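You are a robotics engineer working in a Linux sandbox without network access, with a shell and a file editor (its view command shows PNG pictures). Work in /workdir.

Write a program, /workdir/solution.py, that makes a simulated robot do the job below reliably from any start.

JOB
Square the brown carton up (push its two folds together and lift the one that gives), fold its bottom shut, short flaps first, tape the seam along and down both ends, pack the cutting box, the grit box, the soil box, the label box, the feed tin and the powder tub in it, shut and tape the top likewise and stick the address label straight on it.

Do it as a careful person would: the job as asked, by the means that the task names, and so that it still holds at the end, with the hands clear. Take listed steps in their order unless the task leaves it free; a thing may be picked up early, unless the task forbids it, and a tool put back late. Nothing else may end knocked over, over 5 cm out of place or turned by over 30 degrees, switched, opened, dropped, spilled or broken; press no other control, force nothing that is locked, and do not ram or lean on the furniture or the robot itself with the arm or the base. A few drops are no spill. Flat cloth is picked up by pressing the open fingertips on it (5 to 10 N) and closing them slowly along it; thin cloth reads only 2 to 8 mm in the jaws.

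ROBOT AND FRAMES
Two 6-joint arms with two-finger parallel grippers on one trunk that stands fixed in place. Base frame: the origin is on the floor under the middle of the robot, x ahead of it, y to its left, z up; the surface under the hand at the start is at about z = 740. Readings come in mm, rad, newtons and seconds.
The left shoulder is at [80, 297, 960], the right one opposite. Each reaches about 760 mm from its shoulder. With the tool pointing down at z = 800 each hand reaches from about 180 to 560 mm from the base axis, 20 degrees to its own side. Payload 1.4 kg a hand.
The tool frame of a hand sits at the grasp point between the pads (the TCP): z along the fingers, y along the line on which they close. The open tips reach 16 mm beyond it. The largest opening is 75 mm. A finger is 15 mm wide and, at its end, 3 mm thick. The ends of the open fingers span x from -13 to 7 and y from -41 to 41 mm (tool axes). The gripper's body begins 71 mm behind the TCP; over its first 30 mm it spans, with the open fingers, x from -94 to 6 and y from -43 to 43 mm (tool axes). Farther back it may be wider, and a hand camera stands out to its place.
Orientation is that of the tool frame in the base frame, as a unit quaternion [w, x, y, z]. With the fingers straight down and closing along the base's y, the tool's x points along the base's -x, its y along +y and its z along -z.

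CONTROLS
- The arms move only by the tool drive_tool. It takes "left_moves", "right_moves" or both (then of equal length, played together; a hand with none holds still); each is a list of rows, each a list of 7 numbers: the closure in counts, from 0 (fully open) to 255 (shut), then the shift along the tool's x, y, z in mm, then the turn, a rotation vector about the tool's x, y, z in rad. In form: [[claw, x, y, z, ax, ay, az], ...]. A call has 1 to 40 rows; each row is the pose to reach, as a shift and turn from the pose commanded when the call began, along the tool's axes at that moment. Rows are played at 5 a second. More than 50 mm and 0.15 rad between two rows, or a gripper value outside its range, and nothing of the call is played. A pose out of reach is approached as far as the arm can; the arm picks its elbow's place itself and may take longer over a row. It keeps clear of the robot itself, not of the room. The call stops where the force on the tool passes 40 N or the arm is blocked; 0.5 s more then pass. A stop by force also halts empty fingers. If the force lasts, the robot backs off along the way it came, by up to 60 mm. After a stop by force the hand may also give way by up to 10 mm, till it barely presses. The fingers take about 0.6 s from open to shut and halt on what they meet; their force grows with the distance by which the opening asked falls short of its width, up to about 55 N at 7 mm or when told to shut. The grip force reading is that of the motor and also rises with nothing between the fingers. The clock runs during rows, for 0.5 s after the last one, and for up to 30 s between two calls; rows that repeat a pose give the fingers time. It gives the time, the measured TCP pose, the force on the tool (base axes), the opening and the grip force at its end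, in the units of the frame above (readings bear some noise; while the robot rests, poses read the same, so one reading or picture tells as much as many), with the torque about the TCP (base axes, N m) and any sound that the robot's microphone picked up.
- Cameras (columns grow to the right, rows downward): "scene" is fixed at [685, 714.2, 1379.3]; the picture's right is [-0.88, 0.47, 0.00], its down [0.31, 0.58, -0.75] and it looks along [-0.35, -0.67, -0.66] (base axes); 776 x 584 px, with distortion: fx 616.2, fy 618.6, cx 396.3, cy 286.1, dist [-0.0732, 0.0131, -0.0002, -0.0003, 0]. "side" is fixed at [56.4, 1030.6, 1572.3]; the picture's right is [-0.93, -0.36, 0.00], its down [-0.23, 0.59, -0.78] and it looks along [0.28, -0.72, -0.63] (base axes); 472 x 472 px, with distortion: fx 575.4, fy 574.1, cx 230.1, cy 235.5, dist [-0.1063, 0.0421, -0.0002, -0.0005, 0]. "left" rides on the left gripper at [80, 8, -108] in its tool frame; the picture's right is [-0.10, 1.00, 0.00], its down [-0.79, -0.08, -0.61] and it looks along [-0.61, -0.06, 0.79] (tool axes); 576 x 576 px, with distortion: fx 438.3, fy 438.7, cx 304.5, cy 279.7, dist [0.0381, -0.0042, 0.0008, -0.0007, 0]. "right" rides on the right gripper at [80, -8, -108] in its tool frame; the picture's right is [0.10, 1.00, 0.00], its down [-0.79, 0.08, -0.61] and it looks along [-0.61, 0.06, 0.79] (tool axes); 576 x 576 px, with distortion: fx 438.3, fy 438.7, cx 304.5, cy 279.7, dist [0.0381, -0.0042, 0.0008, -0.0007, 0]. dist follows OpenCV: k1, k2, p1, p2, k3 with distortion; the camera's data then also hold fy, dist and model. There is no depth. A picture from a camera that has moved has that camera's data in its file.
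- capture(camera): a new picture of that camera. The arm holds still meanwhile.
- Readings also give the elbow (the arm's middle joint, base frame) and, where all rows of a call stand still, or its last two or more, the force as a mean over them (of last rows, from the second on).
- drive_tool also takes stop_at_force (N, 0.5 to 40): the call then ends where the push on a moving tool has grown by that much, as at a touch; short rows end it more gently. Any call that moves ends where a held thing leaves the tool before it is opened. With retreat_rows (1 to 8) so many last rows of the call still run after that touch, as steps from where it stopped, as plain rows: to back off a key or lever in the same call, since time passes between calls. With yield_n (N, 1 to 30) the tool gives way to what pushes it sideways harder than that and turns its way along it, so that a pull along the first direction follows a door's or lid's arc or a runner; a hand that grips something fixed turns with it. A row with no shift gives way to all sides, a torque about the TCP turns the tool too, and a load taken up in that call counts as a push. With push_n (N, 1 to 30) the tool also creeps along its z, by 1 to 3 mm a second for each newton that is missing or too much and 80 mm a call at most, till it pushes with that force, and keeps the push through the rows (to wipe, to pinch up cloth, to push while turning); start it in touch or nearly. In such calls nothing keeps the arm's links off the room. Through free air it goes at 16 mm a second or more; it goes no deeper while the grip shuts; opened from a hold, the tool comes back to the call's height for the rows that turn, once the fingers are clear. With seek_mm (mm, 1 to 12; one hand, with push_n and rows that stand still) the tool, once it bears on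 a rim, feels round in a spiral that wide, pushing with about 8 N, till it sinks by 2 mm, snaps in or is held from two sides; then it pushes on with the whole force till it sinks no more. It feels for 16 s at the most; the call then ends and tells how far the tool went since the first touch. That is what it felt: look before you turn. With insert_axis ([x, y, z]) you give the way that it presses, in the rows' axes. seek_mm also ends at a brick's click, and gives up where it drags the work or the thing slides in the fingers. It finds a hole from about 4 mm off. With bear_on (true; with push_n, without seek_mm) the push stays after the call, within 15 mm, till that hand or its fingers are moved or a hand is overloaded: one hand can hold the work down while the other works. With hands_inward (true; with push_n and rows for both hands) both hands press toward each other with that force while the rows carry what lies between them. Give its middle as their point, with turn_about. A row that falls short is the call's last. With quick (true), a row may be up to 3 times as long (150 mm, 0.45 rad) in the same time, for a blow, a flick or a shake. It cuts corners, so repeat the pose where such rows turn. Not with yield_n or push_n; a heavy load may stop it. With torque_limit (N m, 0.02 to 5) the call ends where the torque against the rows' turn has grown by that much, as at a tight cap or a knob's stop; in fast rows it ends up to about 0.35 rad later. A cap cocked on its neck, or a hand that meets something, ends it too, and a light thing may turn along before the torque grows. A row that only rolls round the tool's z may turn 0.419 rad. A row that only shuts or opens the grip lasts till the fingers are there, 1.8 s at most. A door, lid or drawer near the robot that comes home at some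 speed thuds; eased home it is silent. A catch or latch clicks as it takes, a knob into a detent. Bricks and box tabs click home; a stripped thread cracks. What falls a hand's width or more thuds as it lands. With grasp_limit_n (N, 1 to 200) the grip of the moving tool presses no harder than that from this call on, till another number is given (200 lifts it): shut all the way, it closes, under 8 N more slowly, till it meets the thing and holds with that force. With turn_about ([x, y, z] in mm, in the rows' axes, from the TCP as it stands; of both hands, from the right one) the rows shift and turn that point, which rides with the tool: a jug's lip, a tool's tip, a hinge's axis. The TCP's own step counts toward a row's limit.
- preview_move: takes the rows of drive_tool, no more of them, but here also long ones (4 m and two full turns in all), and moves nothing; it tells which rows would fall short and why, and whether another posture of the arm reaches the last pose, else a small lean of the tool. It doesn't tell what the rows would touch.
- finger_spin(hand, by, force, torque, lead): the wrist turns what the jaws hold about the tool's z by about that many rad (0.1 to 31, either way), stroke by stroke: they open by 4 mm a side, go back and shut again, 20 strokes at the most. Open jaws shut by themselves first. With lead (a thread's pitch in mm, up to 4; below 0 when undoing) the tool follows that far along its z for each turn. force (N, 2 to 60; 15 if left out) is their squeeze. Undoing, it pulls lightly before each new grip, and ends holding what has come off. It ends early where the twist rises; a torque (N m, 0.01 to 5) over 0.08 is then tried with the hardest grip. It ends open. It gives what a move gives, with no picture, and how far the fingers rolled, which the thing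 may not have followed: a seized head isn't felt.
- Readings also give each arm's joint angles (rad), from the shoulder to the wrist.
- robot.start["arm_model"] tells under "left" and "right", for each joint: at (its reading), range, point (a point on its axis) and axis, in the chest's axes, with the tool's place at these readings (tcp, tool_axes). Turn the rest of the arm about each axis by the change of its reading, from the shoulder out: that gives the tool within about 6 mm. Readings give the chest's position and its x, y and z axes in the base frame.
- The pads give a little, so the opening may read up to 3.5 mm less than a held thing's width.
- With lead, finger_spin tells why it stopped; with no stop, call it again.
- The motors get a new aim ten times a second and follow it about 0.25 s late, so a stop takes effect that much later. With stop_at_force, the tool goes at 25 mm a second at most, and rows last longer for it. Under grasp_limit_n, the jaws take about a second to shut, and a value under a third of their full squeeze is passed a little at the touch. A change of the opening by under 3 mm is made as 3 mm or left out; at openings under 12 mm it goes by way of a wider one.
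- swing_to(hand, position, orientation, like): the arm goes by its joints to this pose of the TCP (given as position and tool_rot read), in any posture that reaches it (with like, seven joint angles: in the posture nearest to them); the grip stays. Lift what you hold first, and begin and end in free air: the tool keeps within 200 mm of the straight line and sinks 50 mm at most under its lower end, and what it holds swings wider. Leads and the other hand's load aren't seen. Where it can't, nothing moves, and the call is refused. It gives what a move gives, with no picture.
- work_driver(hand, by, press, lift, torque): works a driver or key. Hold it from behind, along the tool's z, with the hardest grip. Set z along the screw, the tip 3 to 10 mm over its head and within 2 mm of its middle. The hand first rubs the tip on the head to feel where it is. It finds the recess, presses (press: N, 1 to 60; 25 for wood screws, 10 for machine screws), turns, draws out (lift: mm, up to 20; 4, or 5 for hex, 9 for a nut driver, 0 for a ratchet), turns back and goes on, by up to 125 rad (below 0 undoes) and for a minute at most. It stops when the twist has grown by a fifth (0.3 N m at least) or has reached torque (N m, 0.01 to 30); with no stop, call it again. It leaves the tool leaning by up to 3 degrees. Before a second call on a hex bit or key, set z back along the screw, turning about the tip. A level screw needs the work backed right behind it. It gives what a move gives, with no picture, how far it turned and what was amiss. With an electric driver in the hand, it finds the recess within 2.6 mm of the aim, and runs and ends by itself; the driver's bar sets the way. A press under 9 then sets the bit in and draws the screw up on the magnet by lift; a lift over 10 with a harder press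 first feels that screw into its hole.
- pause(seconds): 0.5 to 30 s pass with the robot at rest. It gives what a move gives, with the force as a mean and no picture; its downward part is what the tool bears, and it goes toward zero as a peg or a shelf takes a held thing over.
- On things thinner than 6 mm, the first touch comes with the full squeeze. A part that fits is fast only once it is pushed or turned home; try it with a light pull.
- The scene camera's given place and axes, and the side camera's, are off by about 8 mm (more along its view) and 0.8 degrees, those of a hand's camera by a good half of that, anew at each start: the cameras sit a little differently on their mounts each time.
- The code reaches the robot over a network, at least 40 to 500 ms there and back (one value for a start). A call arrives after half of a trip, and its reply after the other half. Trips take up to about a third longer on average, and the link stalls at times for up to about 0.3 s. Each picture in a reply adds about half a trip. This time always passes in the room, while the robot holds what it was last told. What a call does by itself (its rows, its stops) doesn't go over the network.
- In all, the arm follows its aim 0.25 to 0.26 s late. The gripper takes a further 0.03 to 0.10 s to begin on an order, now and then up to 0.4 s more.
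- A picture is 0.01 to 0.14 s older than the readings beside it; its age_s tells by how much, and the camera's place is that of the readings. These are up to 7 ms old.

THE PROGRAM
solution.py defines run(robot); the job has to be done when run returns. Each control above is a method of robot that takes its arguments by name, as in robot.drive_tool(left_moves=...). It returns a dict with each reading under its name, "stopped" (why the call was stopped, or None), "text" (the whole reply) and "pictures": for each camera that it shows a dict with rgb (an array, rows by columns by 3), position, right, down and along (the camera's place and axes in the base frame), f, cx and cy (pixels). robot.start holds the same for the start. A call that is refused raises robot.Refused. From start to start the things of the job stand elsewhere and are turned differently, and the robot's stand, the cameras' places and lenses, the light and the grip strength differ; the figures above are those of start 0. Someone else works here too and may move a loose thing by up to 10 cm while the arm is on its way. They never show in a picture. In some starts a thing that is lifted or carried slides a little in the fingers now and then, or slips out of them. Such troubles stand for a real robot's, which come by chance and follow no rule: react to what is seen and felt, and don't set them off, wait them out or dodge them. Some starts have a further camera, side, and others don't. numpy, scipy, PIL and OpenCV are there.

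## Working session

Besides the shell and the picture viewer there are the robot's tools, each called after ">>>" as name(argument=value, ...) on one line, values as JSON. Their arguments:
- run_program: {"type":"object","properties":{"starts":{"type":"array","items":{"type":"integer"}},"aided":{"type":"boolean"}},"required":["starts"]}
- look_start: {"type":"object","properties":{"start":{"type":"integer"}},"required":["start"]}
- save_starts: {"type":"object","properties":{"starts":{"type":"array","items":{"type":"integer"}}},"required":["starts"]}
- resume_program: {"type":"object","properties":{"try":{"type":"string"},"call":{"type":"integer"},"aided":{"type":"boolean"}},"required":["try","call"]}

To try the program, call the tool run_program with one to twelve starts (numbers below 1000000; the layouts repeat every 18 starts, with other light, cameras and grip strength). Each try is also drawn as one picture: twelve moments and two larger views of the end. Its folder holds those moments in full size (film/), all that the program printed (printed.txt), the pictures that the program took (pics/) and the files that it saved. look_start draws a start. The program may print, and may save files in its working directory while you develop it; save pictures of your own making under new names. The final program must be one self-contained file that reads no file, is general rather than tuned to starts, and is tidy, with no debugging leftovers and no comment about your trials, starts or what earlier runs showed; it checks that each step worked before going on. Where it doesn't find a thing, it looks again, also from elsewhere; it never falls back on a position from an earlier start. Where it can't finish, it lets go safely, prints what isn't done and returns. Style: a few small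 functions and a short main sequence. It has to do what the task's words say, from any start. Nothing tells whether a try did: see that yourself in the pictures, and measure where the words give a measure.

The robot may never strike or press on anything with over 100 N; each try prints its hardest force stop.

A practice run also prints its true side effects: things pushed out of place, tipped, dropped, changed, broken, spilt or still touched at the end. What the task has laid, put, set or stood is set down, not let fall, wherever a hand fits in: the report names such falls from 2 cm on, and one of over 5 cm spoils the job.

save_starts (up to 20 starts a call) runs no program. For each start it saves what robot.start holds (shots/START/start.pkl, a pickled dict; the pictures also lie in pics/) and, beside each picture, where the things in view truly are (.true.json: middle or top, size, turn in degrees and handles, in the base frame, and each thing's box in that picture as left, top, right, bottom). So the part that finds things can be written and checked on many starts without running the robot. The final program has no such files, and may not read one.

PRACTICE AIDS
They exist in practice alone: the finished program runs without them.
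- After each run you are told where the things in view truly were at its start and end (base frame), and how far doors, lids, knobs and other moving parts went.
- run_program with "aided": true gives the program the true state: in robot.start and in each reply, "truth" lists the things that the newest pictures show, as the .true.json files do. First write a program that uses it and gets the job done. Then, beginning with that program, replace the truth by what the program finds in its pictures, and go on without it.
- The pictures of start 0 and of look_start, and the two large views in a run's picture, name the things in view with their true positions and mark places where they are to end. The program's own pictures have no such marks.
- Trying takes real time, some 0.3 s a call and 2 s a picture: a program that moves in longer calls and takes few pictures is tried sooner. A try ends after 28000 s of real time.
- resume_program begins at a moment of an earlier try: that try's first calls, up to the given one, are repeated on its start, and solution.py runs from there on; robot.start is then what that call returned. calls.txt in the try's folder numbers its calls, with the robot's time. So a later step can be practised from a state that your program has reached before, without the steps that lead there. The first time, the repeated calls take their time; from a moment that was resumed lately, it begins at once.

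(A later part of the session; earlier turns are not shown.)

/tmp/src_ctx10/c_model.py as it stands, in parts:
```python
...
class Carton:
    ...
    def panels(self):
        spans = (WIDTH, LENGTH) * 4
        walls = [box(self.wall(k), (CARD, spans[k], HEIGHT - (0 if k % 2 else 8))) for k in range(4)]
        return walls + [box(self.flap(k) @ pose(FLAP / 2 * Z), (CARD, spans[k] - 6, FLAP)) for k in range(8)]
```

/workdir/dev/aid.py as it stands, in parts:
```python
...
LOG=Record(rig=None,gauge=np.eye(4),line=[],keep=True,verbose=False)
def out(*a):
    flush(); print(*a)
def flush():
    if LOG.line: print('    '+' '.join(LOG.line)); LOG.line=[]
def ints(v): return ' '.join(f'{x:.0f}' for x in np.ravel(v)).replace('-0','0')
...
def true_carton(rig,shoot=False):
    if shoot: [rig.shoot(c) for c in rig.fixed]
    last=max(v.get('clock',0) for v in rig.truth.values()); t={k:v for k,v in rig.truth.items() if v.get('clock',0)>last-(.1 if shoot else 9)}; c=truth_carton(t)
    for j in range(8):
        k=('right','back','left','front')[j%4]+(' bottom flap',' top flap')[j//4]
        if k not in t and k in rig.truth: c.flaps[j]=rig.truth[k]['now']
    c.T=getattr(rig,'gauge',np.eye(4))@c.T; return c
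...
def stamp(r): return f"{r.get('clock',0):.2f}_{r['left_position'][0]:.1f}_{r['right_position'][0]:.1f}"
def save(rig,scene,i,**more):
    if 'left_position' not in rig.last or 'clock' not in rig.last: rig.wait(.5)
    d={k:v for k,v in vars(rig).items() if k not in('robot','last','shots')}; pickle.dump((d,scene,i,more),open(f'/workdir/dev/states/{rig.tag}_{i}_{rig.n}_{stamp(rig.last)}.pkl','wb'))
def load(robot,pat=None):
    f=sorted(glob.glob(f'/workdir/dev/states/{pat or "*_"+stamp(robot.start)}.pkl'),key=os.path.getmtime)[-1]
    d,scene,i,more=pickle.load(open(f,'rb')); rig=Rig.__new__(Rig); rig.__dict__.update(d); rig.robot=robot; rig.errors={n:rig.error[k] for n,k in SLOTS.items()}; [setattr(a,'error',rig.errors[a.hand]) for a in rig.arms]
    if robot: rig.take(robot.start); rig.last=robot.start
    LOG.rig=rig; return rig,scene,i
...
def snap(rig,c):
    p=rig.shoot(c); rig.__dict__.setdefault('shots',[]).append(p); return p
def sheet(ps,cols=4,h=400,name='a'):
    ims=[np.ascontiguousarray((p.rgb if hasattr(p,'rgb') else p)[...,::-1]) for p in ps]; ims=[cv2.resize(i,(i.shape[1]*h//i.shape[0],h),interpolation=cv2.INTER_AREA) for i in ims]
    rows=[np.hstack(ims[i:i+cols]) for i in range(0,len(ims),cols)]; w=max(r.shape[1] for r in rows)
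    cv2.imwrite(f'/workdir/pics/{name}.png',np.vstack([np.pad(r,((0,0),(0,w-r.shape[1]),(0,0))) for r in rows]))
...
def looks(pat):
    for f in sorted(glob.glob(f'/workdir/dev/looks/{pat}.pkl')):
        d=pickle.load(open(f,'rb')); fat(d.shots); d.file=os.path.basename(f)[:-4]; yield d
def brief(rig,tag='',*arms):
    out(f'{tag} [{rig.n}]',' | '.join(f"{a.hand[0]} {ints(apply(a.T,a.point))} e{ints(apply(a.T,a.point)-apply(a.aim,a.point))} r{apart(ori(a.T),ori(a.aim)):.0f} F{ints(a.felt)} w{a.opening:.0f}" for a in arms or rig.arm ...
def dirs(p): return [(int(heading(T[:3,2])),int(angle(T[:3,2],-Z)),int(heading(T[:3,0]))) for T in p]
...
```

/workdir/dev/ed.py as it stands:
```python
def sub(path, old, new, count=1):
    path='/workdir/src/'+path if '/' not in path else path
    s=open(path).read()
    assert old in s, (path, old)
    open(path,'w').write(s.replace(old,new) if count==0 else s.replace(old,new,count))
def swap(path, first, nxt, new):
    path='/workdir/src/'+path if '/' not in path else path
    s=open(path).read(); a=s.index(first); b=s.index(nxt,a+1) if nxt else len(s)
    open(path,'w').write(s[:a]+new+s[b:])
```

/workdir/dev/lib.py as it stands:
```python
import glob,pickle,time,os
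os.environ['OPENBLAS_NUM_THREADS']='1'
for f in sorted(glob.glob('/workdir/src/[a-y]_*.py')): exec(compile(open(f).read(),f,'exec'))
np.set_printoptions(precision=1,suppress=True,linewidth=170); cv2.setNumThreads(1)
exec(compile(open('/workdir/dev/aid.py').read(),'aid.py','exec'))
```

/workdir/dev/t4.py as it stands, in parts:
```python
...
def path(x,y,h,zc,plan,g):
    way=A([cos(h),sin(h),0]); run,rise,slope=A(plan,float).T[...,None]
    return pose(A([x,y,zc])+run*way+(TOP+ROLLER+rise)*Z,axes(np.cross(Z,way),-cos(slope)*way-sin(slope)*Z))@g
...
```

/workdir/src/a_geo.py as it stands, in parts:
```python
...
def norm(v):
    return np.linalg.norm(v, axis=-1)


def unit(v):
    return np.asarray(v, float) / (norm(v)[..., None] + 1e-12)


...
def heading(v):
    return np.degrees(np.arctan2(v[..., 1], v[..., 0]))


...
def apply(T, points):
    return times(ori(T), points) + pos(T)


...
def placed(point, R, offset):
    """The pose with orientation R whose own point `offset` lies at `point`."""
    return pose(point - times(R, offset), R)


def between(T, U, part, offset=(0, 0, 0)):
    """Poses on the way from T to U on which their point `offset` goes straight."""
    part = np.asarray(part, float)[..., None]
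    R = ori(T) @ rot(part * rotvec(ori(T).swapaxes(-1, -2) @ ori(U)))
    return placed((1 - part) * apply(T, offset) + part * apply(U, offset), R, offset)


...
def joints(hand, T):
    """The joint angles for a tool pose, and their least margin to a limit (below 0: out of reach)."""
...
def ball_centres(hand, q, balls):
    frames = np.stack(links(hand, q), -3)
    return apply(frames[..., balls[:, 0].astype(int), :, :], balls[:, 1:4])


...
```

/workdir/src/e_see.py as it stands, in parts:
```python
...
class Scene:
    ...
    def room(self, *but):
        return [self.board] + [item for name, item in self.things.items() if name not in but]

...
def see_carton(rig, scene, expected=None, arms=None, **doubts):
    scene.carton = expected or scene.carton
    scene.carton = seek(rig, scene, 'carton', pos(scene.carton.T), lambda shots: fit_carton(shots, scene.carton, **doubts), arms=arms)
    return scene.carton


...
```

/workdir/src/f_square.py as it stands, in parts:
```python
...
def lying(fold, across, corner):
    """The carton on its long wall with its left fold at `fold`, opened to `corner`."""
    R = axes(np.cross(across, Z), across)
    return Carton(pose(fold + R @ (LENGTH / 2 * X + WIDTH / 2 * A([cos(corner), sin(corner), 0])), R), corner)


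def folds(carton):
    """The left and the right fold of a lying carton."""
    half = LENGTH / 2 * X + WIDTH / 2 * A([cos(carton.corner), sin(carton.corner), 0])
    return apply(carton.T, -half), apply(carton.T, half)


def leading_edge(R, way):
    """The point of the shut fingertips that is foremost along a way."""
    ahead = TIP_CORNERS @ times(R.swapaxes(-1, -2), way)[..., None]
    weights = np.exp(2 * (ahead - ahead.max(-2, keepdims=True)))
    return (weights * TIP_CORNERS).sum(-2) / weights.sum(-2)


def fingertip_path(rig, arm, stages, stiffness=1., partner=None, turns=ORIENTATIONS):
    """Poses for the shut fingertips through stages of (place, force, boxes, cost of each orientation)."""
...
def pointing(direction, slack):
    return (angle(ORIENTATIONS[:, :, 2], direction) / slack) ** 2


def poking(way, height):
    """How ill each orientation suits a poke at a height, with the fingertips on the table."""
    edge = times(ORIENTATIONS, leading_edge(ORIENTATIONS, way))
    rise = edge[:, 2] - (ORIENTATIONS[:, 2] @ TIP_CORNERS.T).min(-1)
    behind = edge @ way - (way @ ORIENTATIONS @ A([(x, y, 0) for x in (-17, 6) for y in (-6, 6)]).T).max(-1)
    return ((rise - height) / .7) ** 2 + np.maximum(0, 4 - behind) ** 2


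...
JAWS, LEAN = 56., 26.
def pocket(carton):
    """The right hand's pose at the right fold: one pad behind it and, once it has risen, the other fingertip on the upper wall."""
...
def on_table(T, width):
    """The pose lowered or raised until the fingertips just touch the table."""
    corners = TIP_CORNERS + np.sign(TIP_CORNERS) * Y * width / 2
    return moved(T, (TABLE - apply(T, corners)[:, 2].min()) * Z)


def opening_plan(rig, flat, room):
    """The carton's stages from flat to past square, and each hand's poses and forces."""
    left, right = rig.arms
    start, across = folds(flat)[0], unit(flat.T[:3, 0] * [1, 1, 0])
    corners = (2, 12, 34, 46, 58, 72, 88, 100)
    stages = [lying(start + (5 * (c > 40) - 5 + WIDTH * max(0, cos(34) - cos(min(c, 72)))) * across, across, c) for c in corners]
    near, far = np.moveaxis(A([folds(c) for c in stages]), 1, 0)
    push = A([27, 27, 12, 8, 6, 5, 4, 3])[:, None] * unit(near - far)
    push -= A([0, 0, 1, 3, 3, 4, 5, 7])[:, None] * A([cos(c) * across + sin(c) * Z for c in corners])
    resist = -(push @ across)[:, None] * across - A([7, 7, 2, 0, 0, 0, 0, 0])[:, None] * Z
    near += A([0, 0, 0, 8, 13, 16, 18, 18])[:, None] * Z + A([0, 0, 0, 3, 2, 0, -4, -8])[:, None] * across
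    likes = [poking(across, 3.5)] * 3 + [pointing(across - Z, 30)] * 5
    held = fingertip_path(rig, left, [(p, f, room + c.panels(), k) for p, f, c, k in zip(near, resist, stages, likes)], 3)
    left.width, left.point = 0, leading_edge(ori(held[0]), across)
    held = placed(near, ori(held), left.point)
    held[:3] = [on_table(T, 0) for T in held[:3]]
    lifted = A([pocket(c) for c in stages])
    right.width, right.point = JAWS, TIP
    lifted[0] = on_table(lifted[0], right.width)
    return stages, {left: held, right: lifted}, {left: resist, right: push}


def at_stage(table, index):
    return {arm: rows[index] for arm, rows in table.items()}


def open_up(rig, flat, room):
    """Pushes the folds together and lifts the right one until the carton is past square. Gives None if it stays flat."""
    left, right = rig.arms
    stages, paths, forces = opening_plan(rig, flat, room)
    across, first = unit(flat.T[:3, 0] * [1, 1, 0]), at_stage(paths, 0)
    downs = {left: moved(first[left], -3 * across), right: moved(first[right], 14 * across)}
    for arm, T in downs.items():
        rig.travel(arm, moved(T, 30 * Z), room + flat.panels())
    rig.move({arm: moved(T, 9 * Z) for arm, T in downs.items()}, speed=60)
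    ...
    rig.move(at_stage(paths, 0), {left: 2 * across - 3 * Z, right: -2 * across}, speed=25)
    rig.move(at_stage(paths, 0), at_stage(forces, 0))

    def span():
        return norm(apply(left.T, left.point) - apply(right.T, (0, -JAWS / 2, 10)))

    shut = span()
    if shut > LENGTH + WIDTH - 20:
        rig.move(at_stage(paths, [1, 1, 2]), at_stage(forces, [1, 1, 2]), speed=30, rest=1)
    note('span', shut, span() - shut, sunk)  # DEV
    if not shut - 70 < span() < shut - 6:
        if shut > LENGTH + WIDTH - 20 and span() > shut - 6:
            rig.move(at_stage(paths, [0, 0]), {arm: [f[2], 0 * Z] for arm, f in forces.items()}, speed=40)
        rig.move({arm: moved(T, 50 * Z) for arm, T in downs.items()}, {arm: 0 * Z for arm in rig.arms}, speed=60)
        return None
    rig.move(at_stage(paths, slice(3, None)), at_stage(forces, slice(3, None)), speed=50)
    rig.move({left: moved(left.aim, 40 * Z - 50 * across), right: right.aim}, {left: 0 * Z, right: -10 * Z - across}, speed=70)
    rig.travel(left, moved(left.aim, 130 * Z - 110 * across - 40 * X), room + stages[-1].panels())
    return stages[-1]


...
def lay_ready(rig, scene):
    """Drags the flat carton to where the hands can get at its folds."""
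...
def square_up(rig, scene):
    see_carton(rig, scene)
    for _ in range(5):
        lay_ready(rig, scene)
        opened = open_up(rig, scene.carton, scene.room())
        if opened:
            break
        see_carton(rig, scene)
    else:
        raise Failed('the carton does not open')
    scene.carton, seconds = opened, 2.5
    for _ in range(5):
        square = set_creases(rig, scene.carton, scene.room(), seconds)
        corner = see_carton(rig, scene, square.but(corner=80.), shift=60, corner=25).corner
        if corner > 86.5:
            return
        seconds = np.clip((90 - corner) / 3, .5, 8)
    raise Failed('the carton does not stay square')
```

>>> run_program(starts=[0,1], aided=true)

```text
start 0: the program ran to its end; ended at 379 s after 201 calls; force stops 0; side effects: pk carton left bottom is still touched; pk carton back bottom is still touched; picture: runs/089_start0/film.png
truly, at the start (base frame, mm): brown carton middle [429.0, 21.0, 742.0], turned -90.0 degrees; cutting box middle [272.0, 385.0, 760.0], turned 95.0 degrees; brown carton inside top [384.0, 21.0, 828.0], turned -90.0 degrees; grit box middle [316.0, 240.0, 759.0], turned 174.0 degrees; soil box middle [412.0, 363.0, 760.0], turned -18.0 degrees; label box middle [443.0, 209.0, 752.0], turned 26.0 degrees; feed tin middle [526.0, 367.0, 759.0], turned 14.0 degrees; powder tub middle [561.0, 184.0, 760.0], turned 93.0 degrees; address label middle [611.0, -191.0, 815.0], turned -98.0 degrees; brown carton front bottom flap middle [335.0, 22.0, 742.0], turned to 0.0 degrees (shut 90.0, open 0.0); brown carton left bottom flap middle [339.0, 57.0, 749.0], turned to 0.0 degrees (shut 90.0, open 0.0); brown carton back bottom flap middle [334.0, -148.0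, 752.0], turned to 0.0 degrees (shut 90.0, open 0.0); brown carton left wall middle [429.0, 56.0, 749.0], turned to 2.0 degrees (shut 90.0, open 0.0); brown carton back wall middle [428.0, -149.0, 752.0], turned to 178.0 degrees (shut 90.0, open 0.0); brown carton left top flap middle [519.0, 56.0, 749.0], turned to 0.0 degrees (shut 90.0, open 0.0); brown carton front top flap middle [523.0, 21.0, 742.0], turned to 0.0 degrees (shut 90.0, open 0.0)
truly, at the end (base frame, mm): brown carton middle [410.0, -92.0, 894.0], turned -5.0 degrees; cutting box middle [272.0, 385.0, 760.0], turned 95.0 degrees; brown carton inside top [410.0, -5.0, 937.0], turned -5.0 degrees; grit box middle [316.0, 240.0, 759.0], turned 174.0 degrees; soil box middle [412.0, 363.0, 760.0], turned -18.0 degrees; label box middle [443.0, 209.0, 752.0], turned 26.0 degrees; feed tin middle [526.0, 367.0, 759.0], turned 14.0 degrees; powder tub middle [561.0, 184.0, 760.0], turned 93.0 degrees; address label middle [611.0, -191.0, 815.0], turned -98.0 degrees; brown carton left bottom flap middle [328.0, 1.0, 894.0], turned to 135.4 degrees (shut 90.0, open 0.0); brown carton left wall middle [301.0, 4.0, 874.0], turned to 87.7 degrees (shut 90.0, open 0.0); brown carton front bottom flap middle [395.0, -89.0, 986.0], turned to 1.4 degrees (shut 90.0, open 0.0); brown carton back bottom flap middle [415.0, 71.0, 985.0], turned to 14.8 degrees (shut 90.0, open 0.0); brown carton back wall middle [431.0, 80.0, 894.0], turned to 92.3 degrees (shut 90.0, open 0.0); brown carton left top flap middle [316.0, 2.0, 785.0], turned to -0.0 degrees (shut 90.0, open 0.0); brown carton right bottom flap middle [490.0, -10.0, 954.0], turned to 89.4 degrees (shut 90.0, open 0.0)
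truly, parts that move: brown carton front bottom flap turns from 90 (shut) to 0 (open) degrees: 0 at the start, -4.6 to 13.1 on the way, 1.4 at the end; brown carton left bottom flap turns from 90 (shut) to 0 (open) degrees: 0 at the start, 0 to 151.9 on the way, 135.4 at the end; brown carton back bottom flap turns from 90 (shut) to 0 (open) degrees: 0 at the start, -3.5 to 21.2 on the way, 14.8 at the end; brown carton left wall turns from 90 (shut) to 0 (open) degrees: 2 at the start, 2 to 135 on the way, 87.7 at the end; brown carton back wall turns from 90 (shut) to 0 (open) degrees: 178 at the start, 45 to 178 on the way, 92.3 at the end; brown carton left top flap turns from 90 (shut) to 0 (open) degrees: 0 at the start, 0 to 0 on the way, -0 at the end; brown carton front top flap turns from 90 (shut) to 0 (open) degrees: 0 at the start, -1.5 to 1.9 on the way, 0.2 at the end; brown carton right bottom flap turns from 90 (shut) to 0 (open) degrees: -0 at the start, -0 to 153.8 on the way, 89.4 at the end

start 1: the program ran to its end; ended at 290 s after 157 calls; force stops 1, the hardest at 40 N; side effects: none; picture: runs/089_start1/film.png
truly, at the start (base frame, mm): brown carton middle [340.0, 21.0, 742.0], turned -86.0 degrees; cutting box middle [280.0, 230.0, 760.0], turned -137.0 degrees; brown carton inside top [295.0, 18.0, 828.0], turned -86.0 degrees; grit box middle [399.0, 218.0, 759.0], turned 176.0 degrees; soil box middle [258.0, 367.0, 760.0], turned 91.0 degrees; label box middle [406.0, 402.0, 752.0], turned 10.0 degrees; feed tin middle [525.0, 59.0, 759.0], turned 119.0 degrees; powder tub middle [551.0, -21.0, 760.0], turned -118.0 degrees; address label middle [698.0, -201.0, 815.0], turned -100.0 degrees; brown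 carton front bottom flap middle [246.0, 15.0, 742.0], turned to 0.0 degrees (shut 90.0, open 0.0); brown carton left bottom flap middle [248.0, 50.0, 749.0], turned to 0.0 degrees (shut 90.0, open 0.0); brown carton left wall middle [337.0, 56.0, 749.0], turned to 2.0 degrees (shut 90.0, open 0.0); brown carton back bottom flap middle [257.0, -155.0, 752.0], turned to 0.0 degrees (shut 90.0, open 0.0); brown carton back wall middle [350.0, -149.0, 752.0], turned to 178.0 degrees (shut 90.0, open 0.0); brown carton right bottom flap middle [263.0, -190.0, 745.0], turned to -0.0 degrees (shut 90.0, open 0.0); brown carton right wall middle [353.0, -184.0, 745.0], turned to 2.0 degrees (shut 90.0, open 0.0)
truly, at the end (base frame, mm): brown carton middle [365.0, -17.0, 742.0], turned -85.0 degrees; cutting box middle [280.0, 230.0, 760.0], turned -137.0 degrees; brown carton inside top [321.0, -20.0, 829.0], turned -85.0 degrees; grit box middle [399.0, 218.0, 759.0], turned 176.0 degrees; soil box middle [258.0, 367.0, 760.0], turned 91.0 degrees; label box middle [406.0, 402.0, 752.0], turned 10.0 degrees; feed tin middle [561.0, 61.0, 759.0], turned 119.0 degrees; powder tub middle [544.0, 143.0, 760.0], turned -20.0 degrees; address label middle [698.0, -201.0, 815.0], turned -100.0 degrees; brown carton left wall middle [362.0, 20.0, 761.0], turned to 10.4 degrees (shut 90.0, open 0.0); brown carton left bottom flap middle [272.0, 12.0, 761.0], turned to 0.1 degrees (shut 90.0, open 0.0); brown carton back bottom flap middle [285.0, -191.0, 776.0], turned to 0.0 degrees (shut 90.0, open 0.0); brown carton left top flap middle [452.0, 27.0, 761.0], turned to 0.1 degrees (shut 90.0, open 0.0); brown carton right bottom flap middle [292.0, -227.0, 757.0], turned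 to 0.0 degrees (shut 90.0, open 0.0); brown carton back wall middle [379.0, -183.0, 776.0], turned to 169.6 degrees (shut 90.0, open 0.0); brown carton front bottom flap middle [272.0, -25.0, 742.0], turned to -0.0 degrees (shut 90.0, open 0.0)
truly, parts that move: brown carton front bottom flap turns from 90 (shut) to 0 (open) degrees: 0 at the start, 0 to 0.1 on the way, -0 at the end; brown carton left bottom flap turns from 90 (shut) to 0 (open) degrees: 0 at the start, 0 to 0.1 on the way, 0.1 at the end; brown carton left wall turns from 90 (shut) to 0 (open) degrees: 2 at the start, 2 to 51.5 on the way, 10.4 at the end; brown carton back bottom flap turns from 90 (shut) to 0 (open) degrees: 0 at the start, 0 to 0 on the way, 0 at the end; brown carton back wall turns from 90 (shut) to 0 (open) degrees: 178 at the start, 128.5 to 178 on the way, 169.6 at the end; brown carton right bottom flap turns from 90 (shut) to 0 (open) degrees: -0 at the start, -0 to -0 on the way, 0 at the end; brown carton right wall turns from 90 (shut) to 0 (open) degrees: 2 at the start, 2 to 51.5 on the way, 10.4 at the end; brown carton back top flap turns from 90 (shut) to 0 (open) degrees: 0 at the start, 0 to 0 on the way, 0 at the end
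```

```bash
cd /workdir; cat dev/log*.txt | cut -c1-420
```

```text
  c55 at 431 -62 h90 k2 | guess -1 -53 0 r0 | seen 0 0 0 r0 k0 q17/26
=== 00-6850 cams ['scene', 'side'] y714 worst 2 near 232
0 make_room @56
    gun:1(0) [tape gu 73 e1 2 1 q18/3]
1 square_up @74
  c80 at 430 -63 h90 k2 | guess 1 1 -1 r0 | seen -1 0 -1 r0 k0 q13/4
  c89 at 392 -134 h86 k2 | guess -2 1 -1 r0 | seen 1 0 -1 r0 k0 q11/4
    [span 406 -37 -3 -3]
  c113 at 387 -151 h86 k84 f[0 0 0 1 0 0 0 0] | guess 5 14 0 r0 | seen 2 -1 0 r1 k-1 q11/4
  c125 at 385 -147 h86 k91 f[0 0 0 1 0 0 0 0] | guess 5 8 0 r1 | seen 2 -1 0 r1 k-2 q10/4
2 stand_on_end @126
  c149 at 405 -69 h138 k88 f[1 1 14 1 0 0 0 0] | guess -3 9 0 r0 | seen 2 2 0 r0 k-2 f[-3 -1 -10 2] q11/4
3 shut_bottom @150
    tip:8 tip:4 tip:8
  c169 at 400 -63 h141 k88 f[94 -1 93 -1 0 0 0 0] | guess 7 -4 0 r2 | seen 3 2 0 r0 k-1 f[1 -1 -4 1] q10/4
  c193 at 422 -6 h176 k88 f[89 15 135 1 0 0 0 0] | guess -19 -55 -18 r36 | seen 11 -1 -18 r10 k-1 f[1 75 -45 89] q3/3
  c197 at 422 -5 h176 k88 f[89 15 135 1 0 0 0 0] | guess -19 -55 -18 r36 | seen 12 -6 -18 r10 k-1 f[1 75 -45 89] q3/6
  c201 at 422 -5 h176 k88 f[89 15 135 1 0 0 0 0] | guess -19 -56 -18 r36 | seen 13 -3 -18 r10 k-1 f[1 75 -45 89] q3/9
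FAILED 201 Failed('the carton is not seen')
  end @201 sim 378 real 284 cpu 42 mem 465
  c55 at 340 -62 h93 k2 | guess 90 -53 0 r3 | seen 0 0 0 r0 k0 q15/26
=== 01-5940 cams ['scene', 'side'] y-621 worst 3 near 220
0 make_room @56
    gun:0(1) [tape gu 58 e1 4 2 q38/1] powdl>:5 [powder  75 e-6 7 0 q34/1] powdl>:6 feedl>:5
1 square_up @107
  c113 at 339 -63 h93 k2 | guess 1 1 -1 r0 | seen 0 -2 -1 r0 k0 q13/4
  c122 at 366 -128 h95 k2 | guess 4 -7 -1 r5 | seen 1 -2 -1 r0 k0 q12/4
    [span 407 -41 -1 -2] <133 stopped in row 5 (left hand): the force on the tool passed its limit at 40 N (the readings are from after the [([-0.0, 1.0, 0.0], '-22 37 137 -32 -32 -43')]>
  c145 at 366 -99 h95 k10 | guess 0 -33 69 r0 | seen 9 -85 68 r0 k71 q4/4
  c151 at 366 -99 h95 k10 | guess 0 -33 69 r0 | seen 10 -85 68 r0 k71 q4/8
  c157 at 366 -99 h94 k10 | guess 0 -33 69 r0 | seen 9 -85 68 r1 k71 q4/12
FAILED 157 Failed('the carton is not seen')
  end @157 sim 289 real 195 cpu 34 mem 350
```

View /workdir/runs/089_start0/film.png

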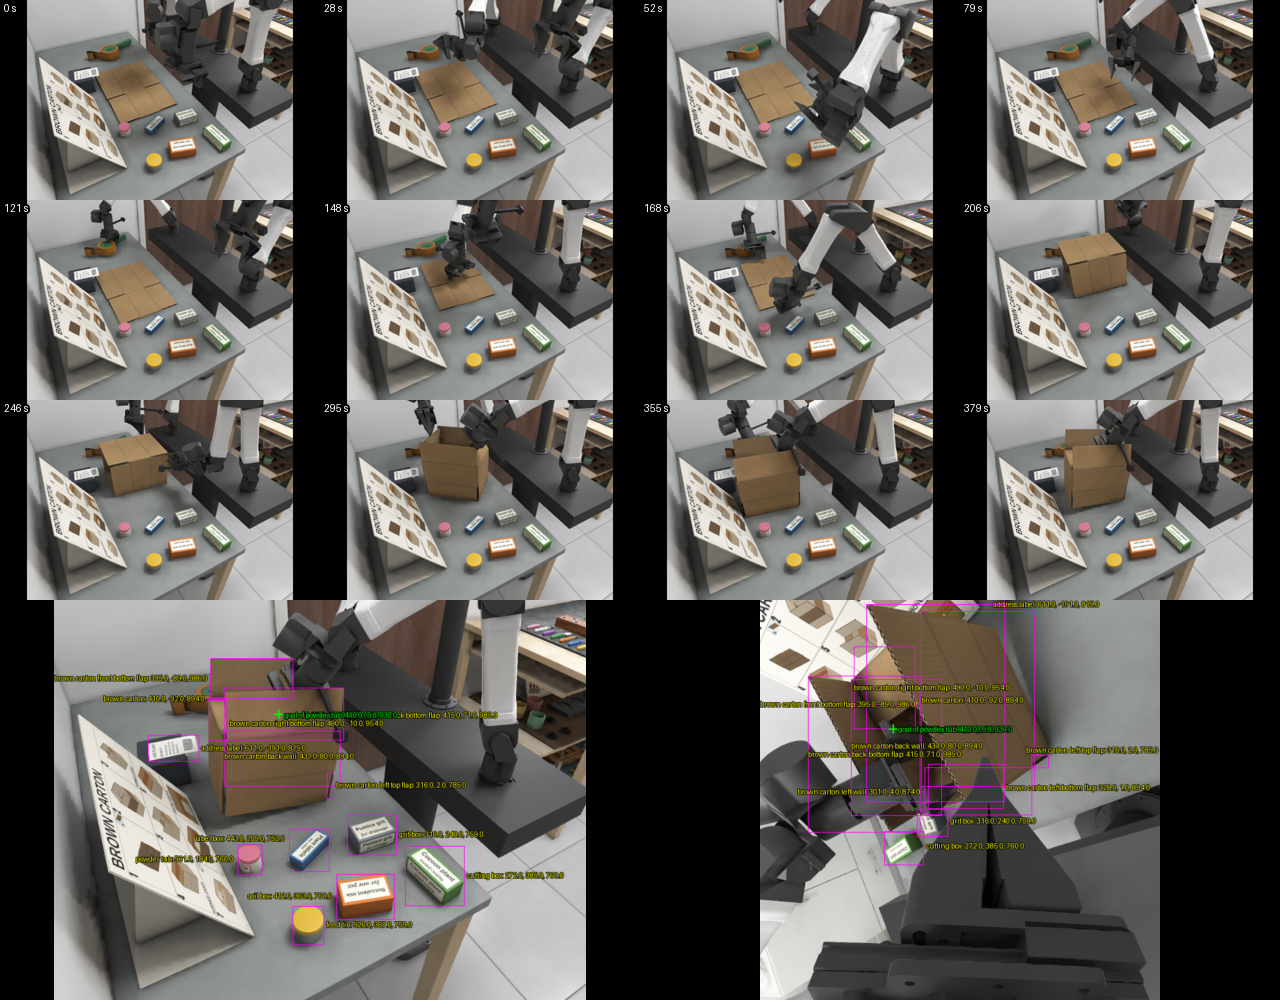

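```bash
cd /workdir; sed -n '120,136p' runs/089_start1/calls.txt; ls runs/089_start1/film; cat runs/089_start1/printed.txt | head
```

```text
120 220.4 s capture
121 220.7 s capture
122 220.9 s capture
123 224.8 s drive_tool
124 229.0 s drive_tool
125 230.1 s drive_tool
126 231.2 s drive_tool
127 232.3 s drive_tool
128 234.0 s drive_tool
129 235.1 s drive_tool
130 236.4 s drive_tool
131 239.3 s drive_tool
132 243.2 s drive_tool
133 244.9 s drive_tool
134 246.6 s drive_tool
135 248.3 s drive_tool
136 251.4 s drive_tool
00_0s.png
01_22s.png
02_49s.png
03_69s.png
04_89s.png
05_126s.png
06_141s.png
07_172s.png
08_198s.png
09_221s.png
10_267s.png
11_290s.png
```

```bash
cd /workdir/dev; cat > t16.py <<'EOF'
from lib import *
rig,scene,i=load(None,'01-5940_1_*'); LOG.verbose=True
d=next(looks('01-5940_0122*')); flat=d.found
stages,paths,forces=opening_plan(rig,flat,scene.room()); flush()
L=rig.left; P=paths[L]; print(dirs(P)); print(ints(L.point))
balls=L.balls()
for k in range(len(P)-1):
    for u in (0,.5):
        T=between(P[k],P[k+1],u,L.point); q=joints('left',T)[0]; c=ball_centres('left',q,balls)
        r=rig.room(L,q,balls,scene.room(),False); far=norm(c-apply(T,TIP))>30; j=np.argmin(np.where(far,r,999))
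        print(k,u,ints(np.degrees(q)),'tip',ints(apply(T,L.point)),'room',round(r[j]),ints(balls[j]),ints(c[j]),'F',ints(forces[L][k]))
EOF
python t16.py
```

```text
    tip:0
[(-57, 40, -158), (-57, 40, -158), (-57, 40, -158), (-69, 48, -166), (-69, 48, -166), (-69, 48, -166), (-69, 48, -166), (-69, 48, -166)]
6 -3 16
0 0 -20 31 142 -28 -23 -45 tip 350 80 744 room 19 6 -58 33 -80 10 369 182 805 F 2 -27 -7
0 0.5 -20 31 142 -28 -23 -45 tip 350 80 744 room 19 6 -58 33 -80 10 369 182 805 F 2 -27 -7
1 0 -20 31 142 -28 -23 -45 tip 350 80 744 room 19 6 -58 33 -80 10 369 182 805 F 2 -27 -7
1 0.5 -20 31 142 -28 -23 -45 tip 350 80 744 room 19 6 -58 33 -80 10 369 182 805 F 2 -27 -7
2 0 -20 31 142 -28 -23 -45 tip 350 80 744 room 19 6 -58 33 -80 10 369 182 805 F 1 -12 -2
2 0.5 -20 34 139 -29 -29 -44 tip 351 64 748 room 20 6 -84 33 -80 10 402 177 805 F 1 -12 -2
3 0 -20 37 136 -30 -35 -43 tip 352 49 751 room 26 6 2 4 -20 4 347 80 770 F 1 -10 0
3 0.5 -23 37 135 -30 -33 -45 tip 353 36 754 room 28 6 2 4 -20 4 348 67 773 F 1 -10 0
4 0 -25 37 134 -30 -32 -47 tip 354 22 756 room 31 6 2 4 -20 4 349 54 775 F 1 -7 0
4 0.5 -27 38 132 -30 -30 -49 tip 356 4 758 room 32 6 2 4 -20 4 350 36 777 F 1 -7 0
5 0 -30 39 129 -29 -29 -51 tip 357 -13 759 room 34 6 2 4 -20 4 352 18 778 F 0 -6 0
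5 0.5 -30 38 130 -29 -29 -51 tip 357 -11 760 room 35 6 2 4 -20 4 352 20 779 F 0 -6 0
6 0 -29 38 130 -29 -29 -51 tip 357 -9 761 room 36 6 2 4 -20 4 351 22 780 F 0 -3 0
6 0.5 -29 38 130 -29 -29 -51 tip 357 -7 761 room 36 6 2 4 -20 4 351 24 780 F 0 -3 0
```

```bash
cd /workdir/dev; cat >> aid.py <<'EOF'
def trace(cams=(),split=True,when=lambda rig:True):
    """prints the state after every stage of every move"""
    _move=Rig.move
    def move(s,paths,forces=None,widths=None,**k):
        n=max(len(np.reshape(p,(-1,4,4))) for p in paths.values())
        if not when(s) or (n>9 and not forces): return _move(s,paths,forces,widths=widths,**k)
        for i in range(n) if split else [None]:
            pick=lambda d,sh:d and {a:(v if i is None else np.broadcast_to(v,(n,)+sh)[i]) for a,v in d.items()}
            r=_move(s,pick(paths,(4,4)),pick(forces,(3,)),widths=pick(widths,()),**k)
            t=true_carton(s,True); [snap(s,c) for c in cams]
            brief(s,f'{ints(pos(t.T))} h{heading(t.T[:3,0])%180:.0f} k{t.corner:.0f}'+(f' f[{ints(t.flaps[:4] if t.T[2,2]>0 else t.flaps[4:])}]' if abs(t.T[2,2])>.5 else ''),*paths)
            if r: return r
    Rig.move=move
EOF
cat > exp.py <<'EOF'
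from lib import *
def run(robot):
    rig,scene,i=load(robot)
    see_carton(rig,scene); lay_ready(rig,scene); save(rig,scene,1)
    trace(['left'],when=lambda r:r.left.force.any())
    open_up(rig,scene.carton,scene.room()); flush()
    sheet(rig.shots,5,330)
EOF
rm -f log* ../pics/a.png
```

```text
(no output)
```

>>> resume_program(try="089_start1", call=107, aided=true)

```text
start 1: the program ran to its end; ended at 190 s after 0 calls; force stops 0; side effects: none; picture: runs/090_start1/film.png
truly, at the start (base frame, mm): brown carton middle [340.0, 21.0, 742.0], turned -86.0 degrees; cutting box middle [280.0, 230.0, 760.0], turned -137.0 degrees; brown carton inside top [295.0, 18.0, 828.0], turned -86.0 degrees; grit box middle [399.0, 218.0, 759.0], turned 176.0 degrees; soil box middle [258.0, 367.0, 760.0], turned 91.0 degrees; label box middle [406.0, 402.0, 752.0], turned 10.0 degrees; feed tin middle [525.0, 59.0, 759.0], turned 119.0 degrees; powder tub middle [551.0, -21.0, 760.0], turned -118.0 degrees; address label middle [698.0, -201.0, 815.0], turned -100.0 degrees; brown carton front bottom flap middle [246.0, 15.0, 742.0], turned to 0.0 degrees (shut 90.0, open 0.0); brown carton left bottom flap middle [248.0, 50.0, 749.0], turned to 0.0 degrees (shut 90.0, open 0.0); brown carton left wall middle [337.0, 56.0, 749.0], turned to 2.0 degrees (shut 90.0, open 0.0); brown carton back bottom flap middle [257.0, -155.0, 752.0], turned to 0.0 degrees (shut 90.0, open 0.0); brown carton back wall middle [350.0, -149.0, 752.0], turned to 178.0 degrees (shut 90.0, open 0.0); brown carton right bottom flap middle [263.0, -190.0, 745.0], turned to -0.0 degrees (shut 90.0, open 0.0); brown carton right wall middle [353.0, -184.0,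 745.0], turned to 2.0 degrees (shut 90.0, open 0.0)
truly, at the end (base frame, mm): brown carton middle [340.0, 21.0, 742.0], turned -86.0 degrees; cutting box middle [280.0, 230.0, 760.0], turned -137.0 degrees; brown carton inside top [295.0, 18.0, 828.0], turned -86.0 degrees; grit box middle [399.0, 218.0, 759.0], turned 176.0 degrees; soil box middle [258.0, 367.0, 760.0], turned 91.0 degrees; label box middle [406.0, 402.0, 752.0], turned 10.0 degrees; feed tin middle [561.0, 61.0, 759.0], turned 119.0 degrees; powder tub middle [544.0, 143.0, 760.0], turned -20.0 degrees; address label middle [698.0, -201.0, 815.0], turned -100.0 degrees; brown carton left top flap middle [427.0, 61.0, 749.0], turned to 0.0 degrees (shut 90.0, open 0.0); brown carton front top flap middle [433.0, 27.0, 742.0], turned to 0.0 degrees (shut 90.0, open 0.0); leaflet middle [714.0, 120.0, 873.0], turned -90.0 degrees; brown carton left wall middle [337.0, 56.0, 749.0], turned to 2.0 degrees (shut 90.0, open 0.0); brown carton back top flap middle [444.0, -143.0, 752.0], turned to 0.0 degrees (shut 90.0, open 0.0); brown carton right top flap middle [442.0, -178.0, 745.0], turned to -0.0 degrees (shut 90.0, open 0.0); brown carton back wall middle [350.0, -149.0, 752.0], turned to 178.0 degrees (shut 90.0, open 0.0)
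truly, parts that move: brown carton front bottom flap turns from 90 (shut) to 0 (open) degrees: 0 at the start, 0 to 0 on the way, 0 at the end; brown carton left bottom flap turns from 90 (shut) to 0 (open) degrees: 0 at the start, 0 to 0 on the way, 0 at the end; brown carton left wall turns from 90 (shut) to 0 (open) degrees: 2 at the start, 2 to 2 on the way, 2 at the end; brown carton back bottom flap turns from 90 (shut) to 0 (open) degrees: 0 at the start, 0 to 0 on the way, 0 at the end; brown carton back wall turns from 90 (shut) to 0 (open) degrees: 178 at the start, 178 to 178 on the way, 178 at the end; brown carton right bottom flap turns from 90 (shut) to 0 (open) degrees: -0 at the start, -0 to -0 on the way, -0 at the end; brown carton right wall turns from 90 (shut) to 0 (open) degrees: 2 at the start, 2 to 2 on the way, 2 at the end; brown carton back top flap turns from 90 (shut) to 0 (open) degrees: 0 at the start, 0 to 0 on the way, 0 at the end
```

```bash
cd /workdir; cat dev/log*.txt | cut -c1-300
```

```text
Traceback (most recent call last):
  File "solution.py", line 7, in run
    exp.run(robot)
    ~~~~~~~^^^^^^^
  File "/workdir/dev/exp.py", line 3, in run
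    rig,scene,i=load(robot)
                ~~~~^^^^^^^
  File "aid.py", line 84, in load
IndexError: list index out of range
```

View /workdir/pics/a.png

```text
The path /workdir/pics/a.png does not exist. Please provide a valid path.
```

```bash
cd /workdir; ls dev/states; sed -n '104,109p' runs/089_start1/calls.txt
```

```text
00-6850_0_56_108.70_243.2_242.8.pkl
00-6850_1_74_130.40_242.8_243.1.pkl
00-6850_2_126_233.40_266.4_229.9.pkl
00-6850_3_150_282.40_274.6_241.2.pkl
01-5940_0_56_112.10_243.1_244.2.pkl
01-5940_1_107_190.20_560.6_247.8.pkl
104 185.9 s drive_tool
105 187.2 s drive_tool
106 188.7 s drive_tool
107 190.2 s drive_tool
108 194.6 s drive_tool
109 194.7 s capture
```

```bash
cd /workdir/dev; python - <<'EOF'
from ed import *
sub('/workdir/dev/aid.py','''    f=sorted(glob.glob(f'/workdir/dev/states/{pat or "*_"+stamp(robot.start)}.pkl'),key=os.path.getmtime)[-1]
''','''    fs=sorted(glob.glob(f'/workdir/dev/states/{pat or "*"}.pkl'),key=os.path.getmtime)[::-1]; num=lambda s:A(s.split('_')[-3:],float)
    f=fs[0] if pat else min(fs,key=lambda f:norm(num(f[:-4])-num(stamp(robot.start))))
    if not pat: print('=== load',os.path.basename(f),stamp(robot.start))
''')
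EOF
rm -f log*
```

```text
(no output)
```

>>> resume_program(try="089_start1", call=107, aided=true)

```text
start 1: the program ran to its end; ended at 266 s after 63 calls; force stops 1, the hardest at 40 N; side effects: pk carton right is still touched; pk carton back is still touched; picture: runs/091_start1/film.png
truly, at the start (base frame, mm): brown carton middle [340.0, 21.0, 742.0], turned -86.0 degrees; cutting box middle [280.0, 230.0, 760.0], turned -137.0 degrees; brown carton inside top [295.0, 18.0, 828.0], turned -86.0 degrees; grit box middle [399.0, 218.0, 759.0], turned 176.0 degrees; soil box middle [258.0, 367.0, 760.0], turned 91.0 degrees; label box middle [406.0, 402.0, 752.0], turned 10.0 degrees; feed tin middle [525.0, 59.0, 759.0], turned 119.0 degrees; powder tub middle [551.0, -21.0, 760.0], turned -118.0 degrees; address label middle [698.0, -201.0, 815.0], turned -100.0 degrees; brown carton front bottom flap middle [246.0, 15.0, 742.0], turned to 0.0 degrees (shut 90.0, open 0.0); brown carton left bottom flap middle [248.0, 50.0, 749.0], turned to 0.0 degrees (shut 90.0, open 0.0); brown carton left wall middle [337.0, 56.0, 749.0], turned to 2.0 degrees (shut 90.0, open 0.0); brown carton back bottom flap middle [257.0, -155.0, 752.0], turned to 0.0 degrees (shut 90.0, open 0.0); brown carton back wall middle [350.0, -149.0, 752.0], turned to 178.0 degrees (shut 90.0, open 0.0); brown carton right bottom flap middle [263.0, -190.0, 745.0], turned to -0.0 degrees (shut 90.0, open 0.0); brown carton right wall middle [353.0, -184.0, 745.0], turned to 2.0 degrees (shut 90.0, open 0.0)
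truly, at the end (base frame, mm): brown carton middle [378.0, -71.0, 779.0], turned -89.0 degrees; cutting box middle [280.0, 230.0, 760.0], turned -137.0 degrees; brown carton inside top [333.0, -45.0, 861.0], turned -89.0 degrees; grit box middle [399.0, 218.0, 759.0], turned 176.0 degrees; soil box middle [258.0, 367.0, 760.0], turned 91.0 degrees; label box middle [406.0, 402.0, 752.0], turned 10.0 degrees; feed tin middle [561.0, 61.0, 759.0], turned 119.0 degrees; powder tub middle [544.0, 143.0, 760.0], turned -20.0 degrees; address label middle [698.0, -201.0, 815.0], turned -100.0 degrees; brown carton right wall middle [382.0, -256.0, 863.0], turned to 14.9 degrees (shut 90.0, open 0.0); brown carton back wall middle [381.0, -212.0, 875.0], turned to 165.1 degrees (shut 90.0, open 0.0); brown carton right top flap middle [472.0, -254.0, 863.0], turned to 0.0 degrees (shut 90.0, open 0.0); brown carton right bottom flap middle [292.0, -258.0, 863.0], turned to 0.0 degrees (shut 90.0, open 0.0); brown carton back top flap middle [475.0, -210.0, 875.0], turned to 0.0 degrees (shut 90.0, open 0.0); brown carton back bottom flap middle [287.0, -214.0, 875.0], turned to 0.0 degrees (shut 90.0, open 0.0); brown carton front top flap middle [472.0, -68.0, 779.0], turned to 0.5 degrees (shut 90.0, open 0.0)
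truly, parts that move: brown carton front bottom flap turns from 90 (shut) to 0 (open) degrees: 0 at the start, 0 to 0.1 on the way, 0.1 at the end; brown carton left bottom flap turns from 90 (shut) to 0 (open) degrees: 0 at the start, 0 to 0 on the way, 0 at the end; brown carton left wall turns from 90 (shut) to 0 (open) degrees: 2 at the start, 2 to 40.8 on the way, 15.3 at the end; brown carton back bottom flap turns from 90 (shut) to 0 (open) degrees: 0 at the start, 0 to 0 on the way, 0 at the end; brown carton back wall turns from 90 (shut) to 0 (open) degrees: 178 at the start, 139.2 to 178 on the way, 165.1 at the end; brown carton right bottom flap turns from 90 (shut) to 0 (open) degrees: -0 at the start, -0 to -0 on the way, 0 at the end; brown carton right wall turns from 90 (shut) to 0 (open) degrees: 2 at the start, 2 to 14.9 on the way, 14.9 at the end; brown carton left top flap turns from 90 (shut) to 0 (open) degrees: 0 at the start, 0 to 0 on the way, 0 at the end
```

```bash
cd /workdir; cat dev/log*.txt | cut -c1-300
```

```text
=== load 01-5940_1_107_190.20_560.6_247.8.pkl 190.20_560.4_247.7
  c113 at 339 -63 h93 k2 | guess 1 1 -1 r0 | seen 0 -2 -1 r0 k0 q12/4
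  c122 at 369 -131 h90 k2 | guess 0 -4 -1 r1 | seen 1 -2 -1 r0 k0 q13/4
369 -131 747 h90 k2 [133] r 367 -315 755 e-3 1 0 r1 F3 -2 -1 w56
369 -122 747 h90 k2 [139] l 370 79 744 e1 2 0 r1 F-1 4 3 w0 | r 368 -300 756 e-1 3 0 r1 F2 -4 0 w56
369 -122 747 h89 k2 [143] l 374 79 742 e4 2 -2 r2 F0 26 4 w0 | r 366 -301 755 e-4 3 -1 r1 F1 -25 -1 w58
366 -110 799 h89 k41 [147] l 373 74 742 e4 -3 -1 r1 F-1 16 1 w0 | r 364 -263 817 e-6 38 31 r12 F0 -20 5 w57
366 -110 800 h89 k41 [151] l 373 71 742 e3 -6 -1 r1 F0 22 1 w0 | r 363 -239 834 e-6 61 47 r19 F0 -21 8 w58
370 -106 813 h90 k40 [155] l 372 72 743 e3 -6 -1 r1 F-1 10 -1 w0 | r 372 -231 859 e3 37 28 r14 F0 -12 6 w58
    [span 407 -63 -2 -3]
370 -120 823 h90 k40 [159] l 370 52 743 e0 6 -8 r3 F-3 10 -1 w0 | r 372 -244 876 e3 31 19 r11 F1 -8 5 w58
370 -133 832 h90 k38 [163] l 371 37 743 e1 17 -13 r4 F-4 11 0 w0 | r 373 -255 891 e4 20 12 r8 F0 -6 4 w58
    <164 stopped in row 4 (left hand): the force on the tool passed its limit at 40 N (the readings are from after the [([-1.0, 2.0, -0.0], '-24 45 109 6 -33 -33')]>
374 -143 837 h90 k31 [167] l 374 28 744 e0 -1 1 r0 F-1 2 0 w0 | r 378 -266 900 e0 1 0 r0 F1 -3 2 w56
    <168 stopped in row 3 (right hand): the held thing left the tool; the commanded pose is now the measured one[([-1.0, -0.0, -1.0], '-9 23 98 60 28 -9')]>
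```

View /workdir/pics/a.png

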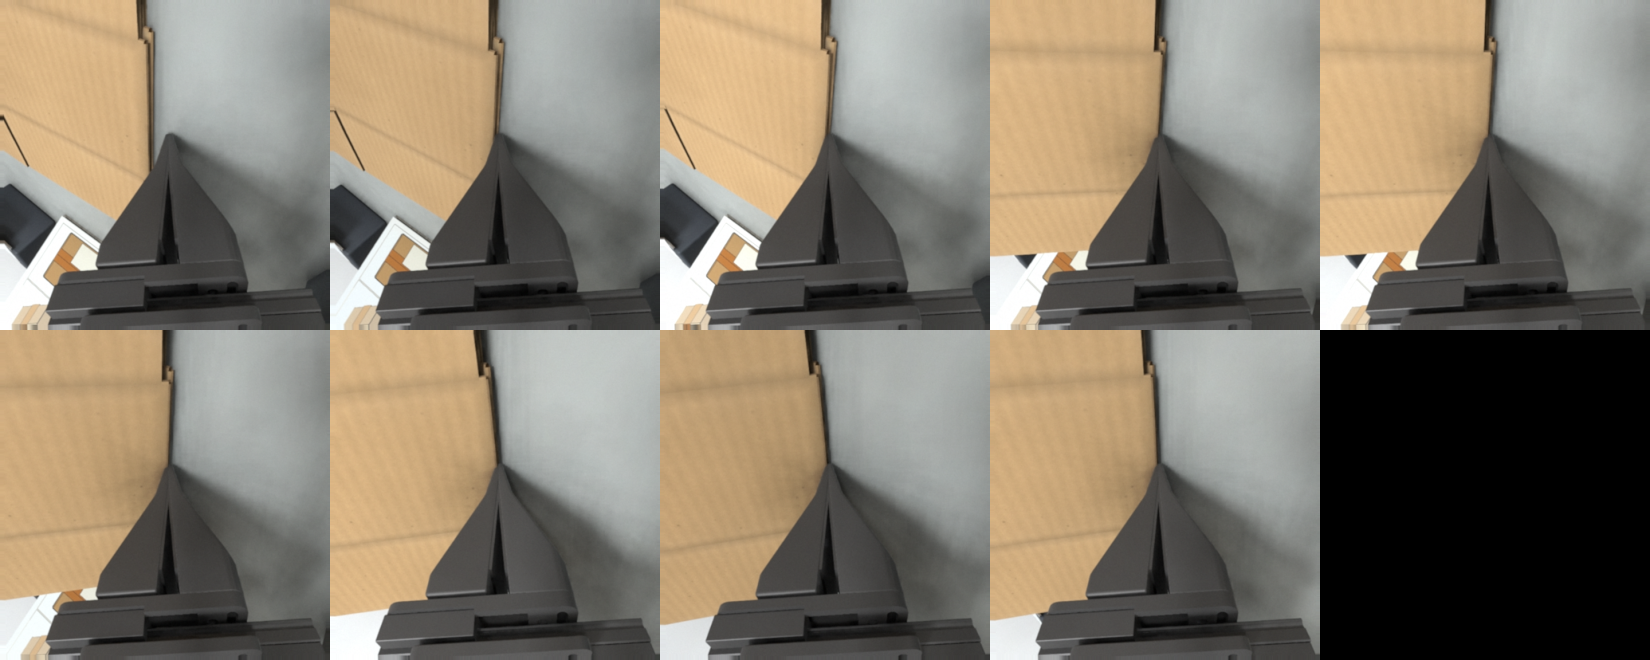

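```bash
cd /workdir/dev; python - <<'EOF'
from ed import *
swap('f_square.py','def opening_plan','def at_stage','''# The corner, the push along the diagonal, the extra hold on the upper wall, and the left fingertip's height, inset and press on the table.
OPENING = A([(2, 1, 0, 0, 0, 7), (8, .85, 0, 0, 0, 7), (16, .6, 0, 0, 0, 5), (25, 10, 1, 0, 0, 3), (34, 9, 1.5, 0, 0, 2), (37, 8, 2, 9, 5, -2),
             (46, 7, 3, 11, 5, -1), (58, 6, 3, 13, 2, 0), (72, 5, 4, 16, 0, 0), (88, 4, 5, 18, -4, 0), (100, 3, 7, 18, -8, 0)])


def opening_plan(rig, flat, room, squeeze):
    """The carton's stages from flat to past square, and each hand's poses and forces."""
    left, right = rig.arms
    start, across = folds(flat)[0], unit(flat.T[:3, 0] * [1, 1, 0])
    corners, push, hold, height, inset, press = OPENING.T[..., None]
    stages = [lying(start + (5 * (c > 40) - 5 + WIDTH * max(0, cos(37) - cos(min(c, 72)))) * across, across, c) for c in corners[:, 0]]
    near, far = np.moveaxis(A([folds(c) for c in stages]), 1, 0)
    push = np.where(corners < 20, squeeze, 1) * push * unit(near - far) - hold * (cos(corners) * across + sin(corners) * Z)
    resist = -(push @ across)[:, None] * across - press * Z
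    near += height * Z + inset * across
    likes = [pointing(across - Z, 30) if h else poking(across, 3.5) for h in height[:, 0]]
    held = fingertip_path(rig, left, [(p, f, room + c.panels(), k) for p, f, c, k in zip(near, resist, stages, likes)], 3)
    left.width, left.point = 0, leading_edge(ori(held[0]), across)
    held = A([T if h else on_table(T, 0) for T, h in zip(placed(near, ori(held), left.point), height[:, 0])])
    lifted = A([pocket(c) for c in stages])
    right.width, right.point = JAWS, TIP
    lifted[0] = on_table(lifted[0], right.width)
    return stages, {left: held, right: lifted}, {left: resist, right: push}


''')
sub('f_square.py','def open_up(rig, flat, room):','def open_up(rig, flat, room, squeeze):')
sub('f_square.py','opening_plan(rig, flat, room)\n','opening_plan(rig, flat, room, squeeze)\n')
sub('f_square.py','at_stage(paths, [1, 1, 2]), at_stage(forces, [1, 1, 2])','at_stage(paths, slice(1, 5)), at_stage(forces, slice(1, 5))')
sub('f_square.py','[f[2], 0 * Z]','[f[4], 0 * Z]')
sub('f_square.py','at_stage(paths, slice(3, None)), at_stage(forces, slice(3, None))','at_stage(paths, slice(5, None)), at_stage(forces, slice(5, None))')
sub('f_square.py','''    for _ in range(5):
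        lay_ready(rig, scene)
        opened = open_up(rig, scene.carton, scene.room())
''','''    for squeeze in (13, 17, 21, 25, 28):
        lay_ready(rig, scene)
        opened = open_up(rig, scene.carton, scene.room(), squeeze)
''')
EOF
cat > exp.py <<'EOF'
from lib import *
def run(robot):
    rig,scene,i=load(robot)
    trace([],when=lambda r:norm(r.left.force)>4)
    for sq in (11,15,19,24):
        out('squeeze',sq)
        if open_up(rig,scene.carton,scene.room(),sq): break
        see_carton(rig,scene)
    flush()
EOF
rm -f log* ../pics/a.png; ls states
```

```text
00-6850_0_56_108.70_243.2_242.8.pkl
00-6850_1_74_130.40_242.8_243.1.pkl
00-6850_2_126_233.40_266.4_229.9.pkl
00-6850_3_150_282.40_274.6_241.2.pkl
01-5940_0_56_112.10_243.1_244.2.pkl
01-5940_1_107_190.20_560.6_247.8.pkl
01-5940_1_123_223.20_254.9_216.7.pkl
```

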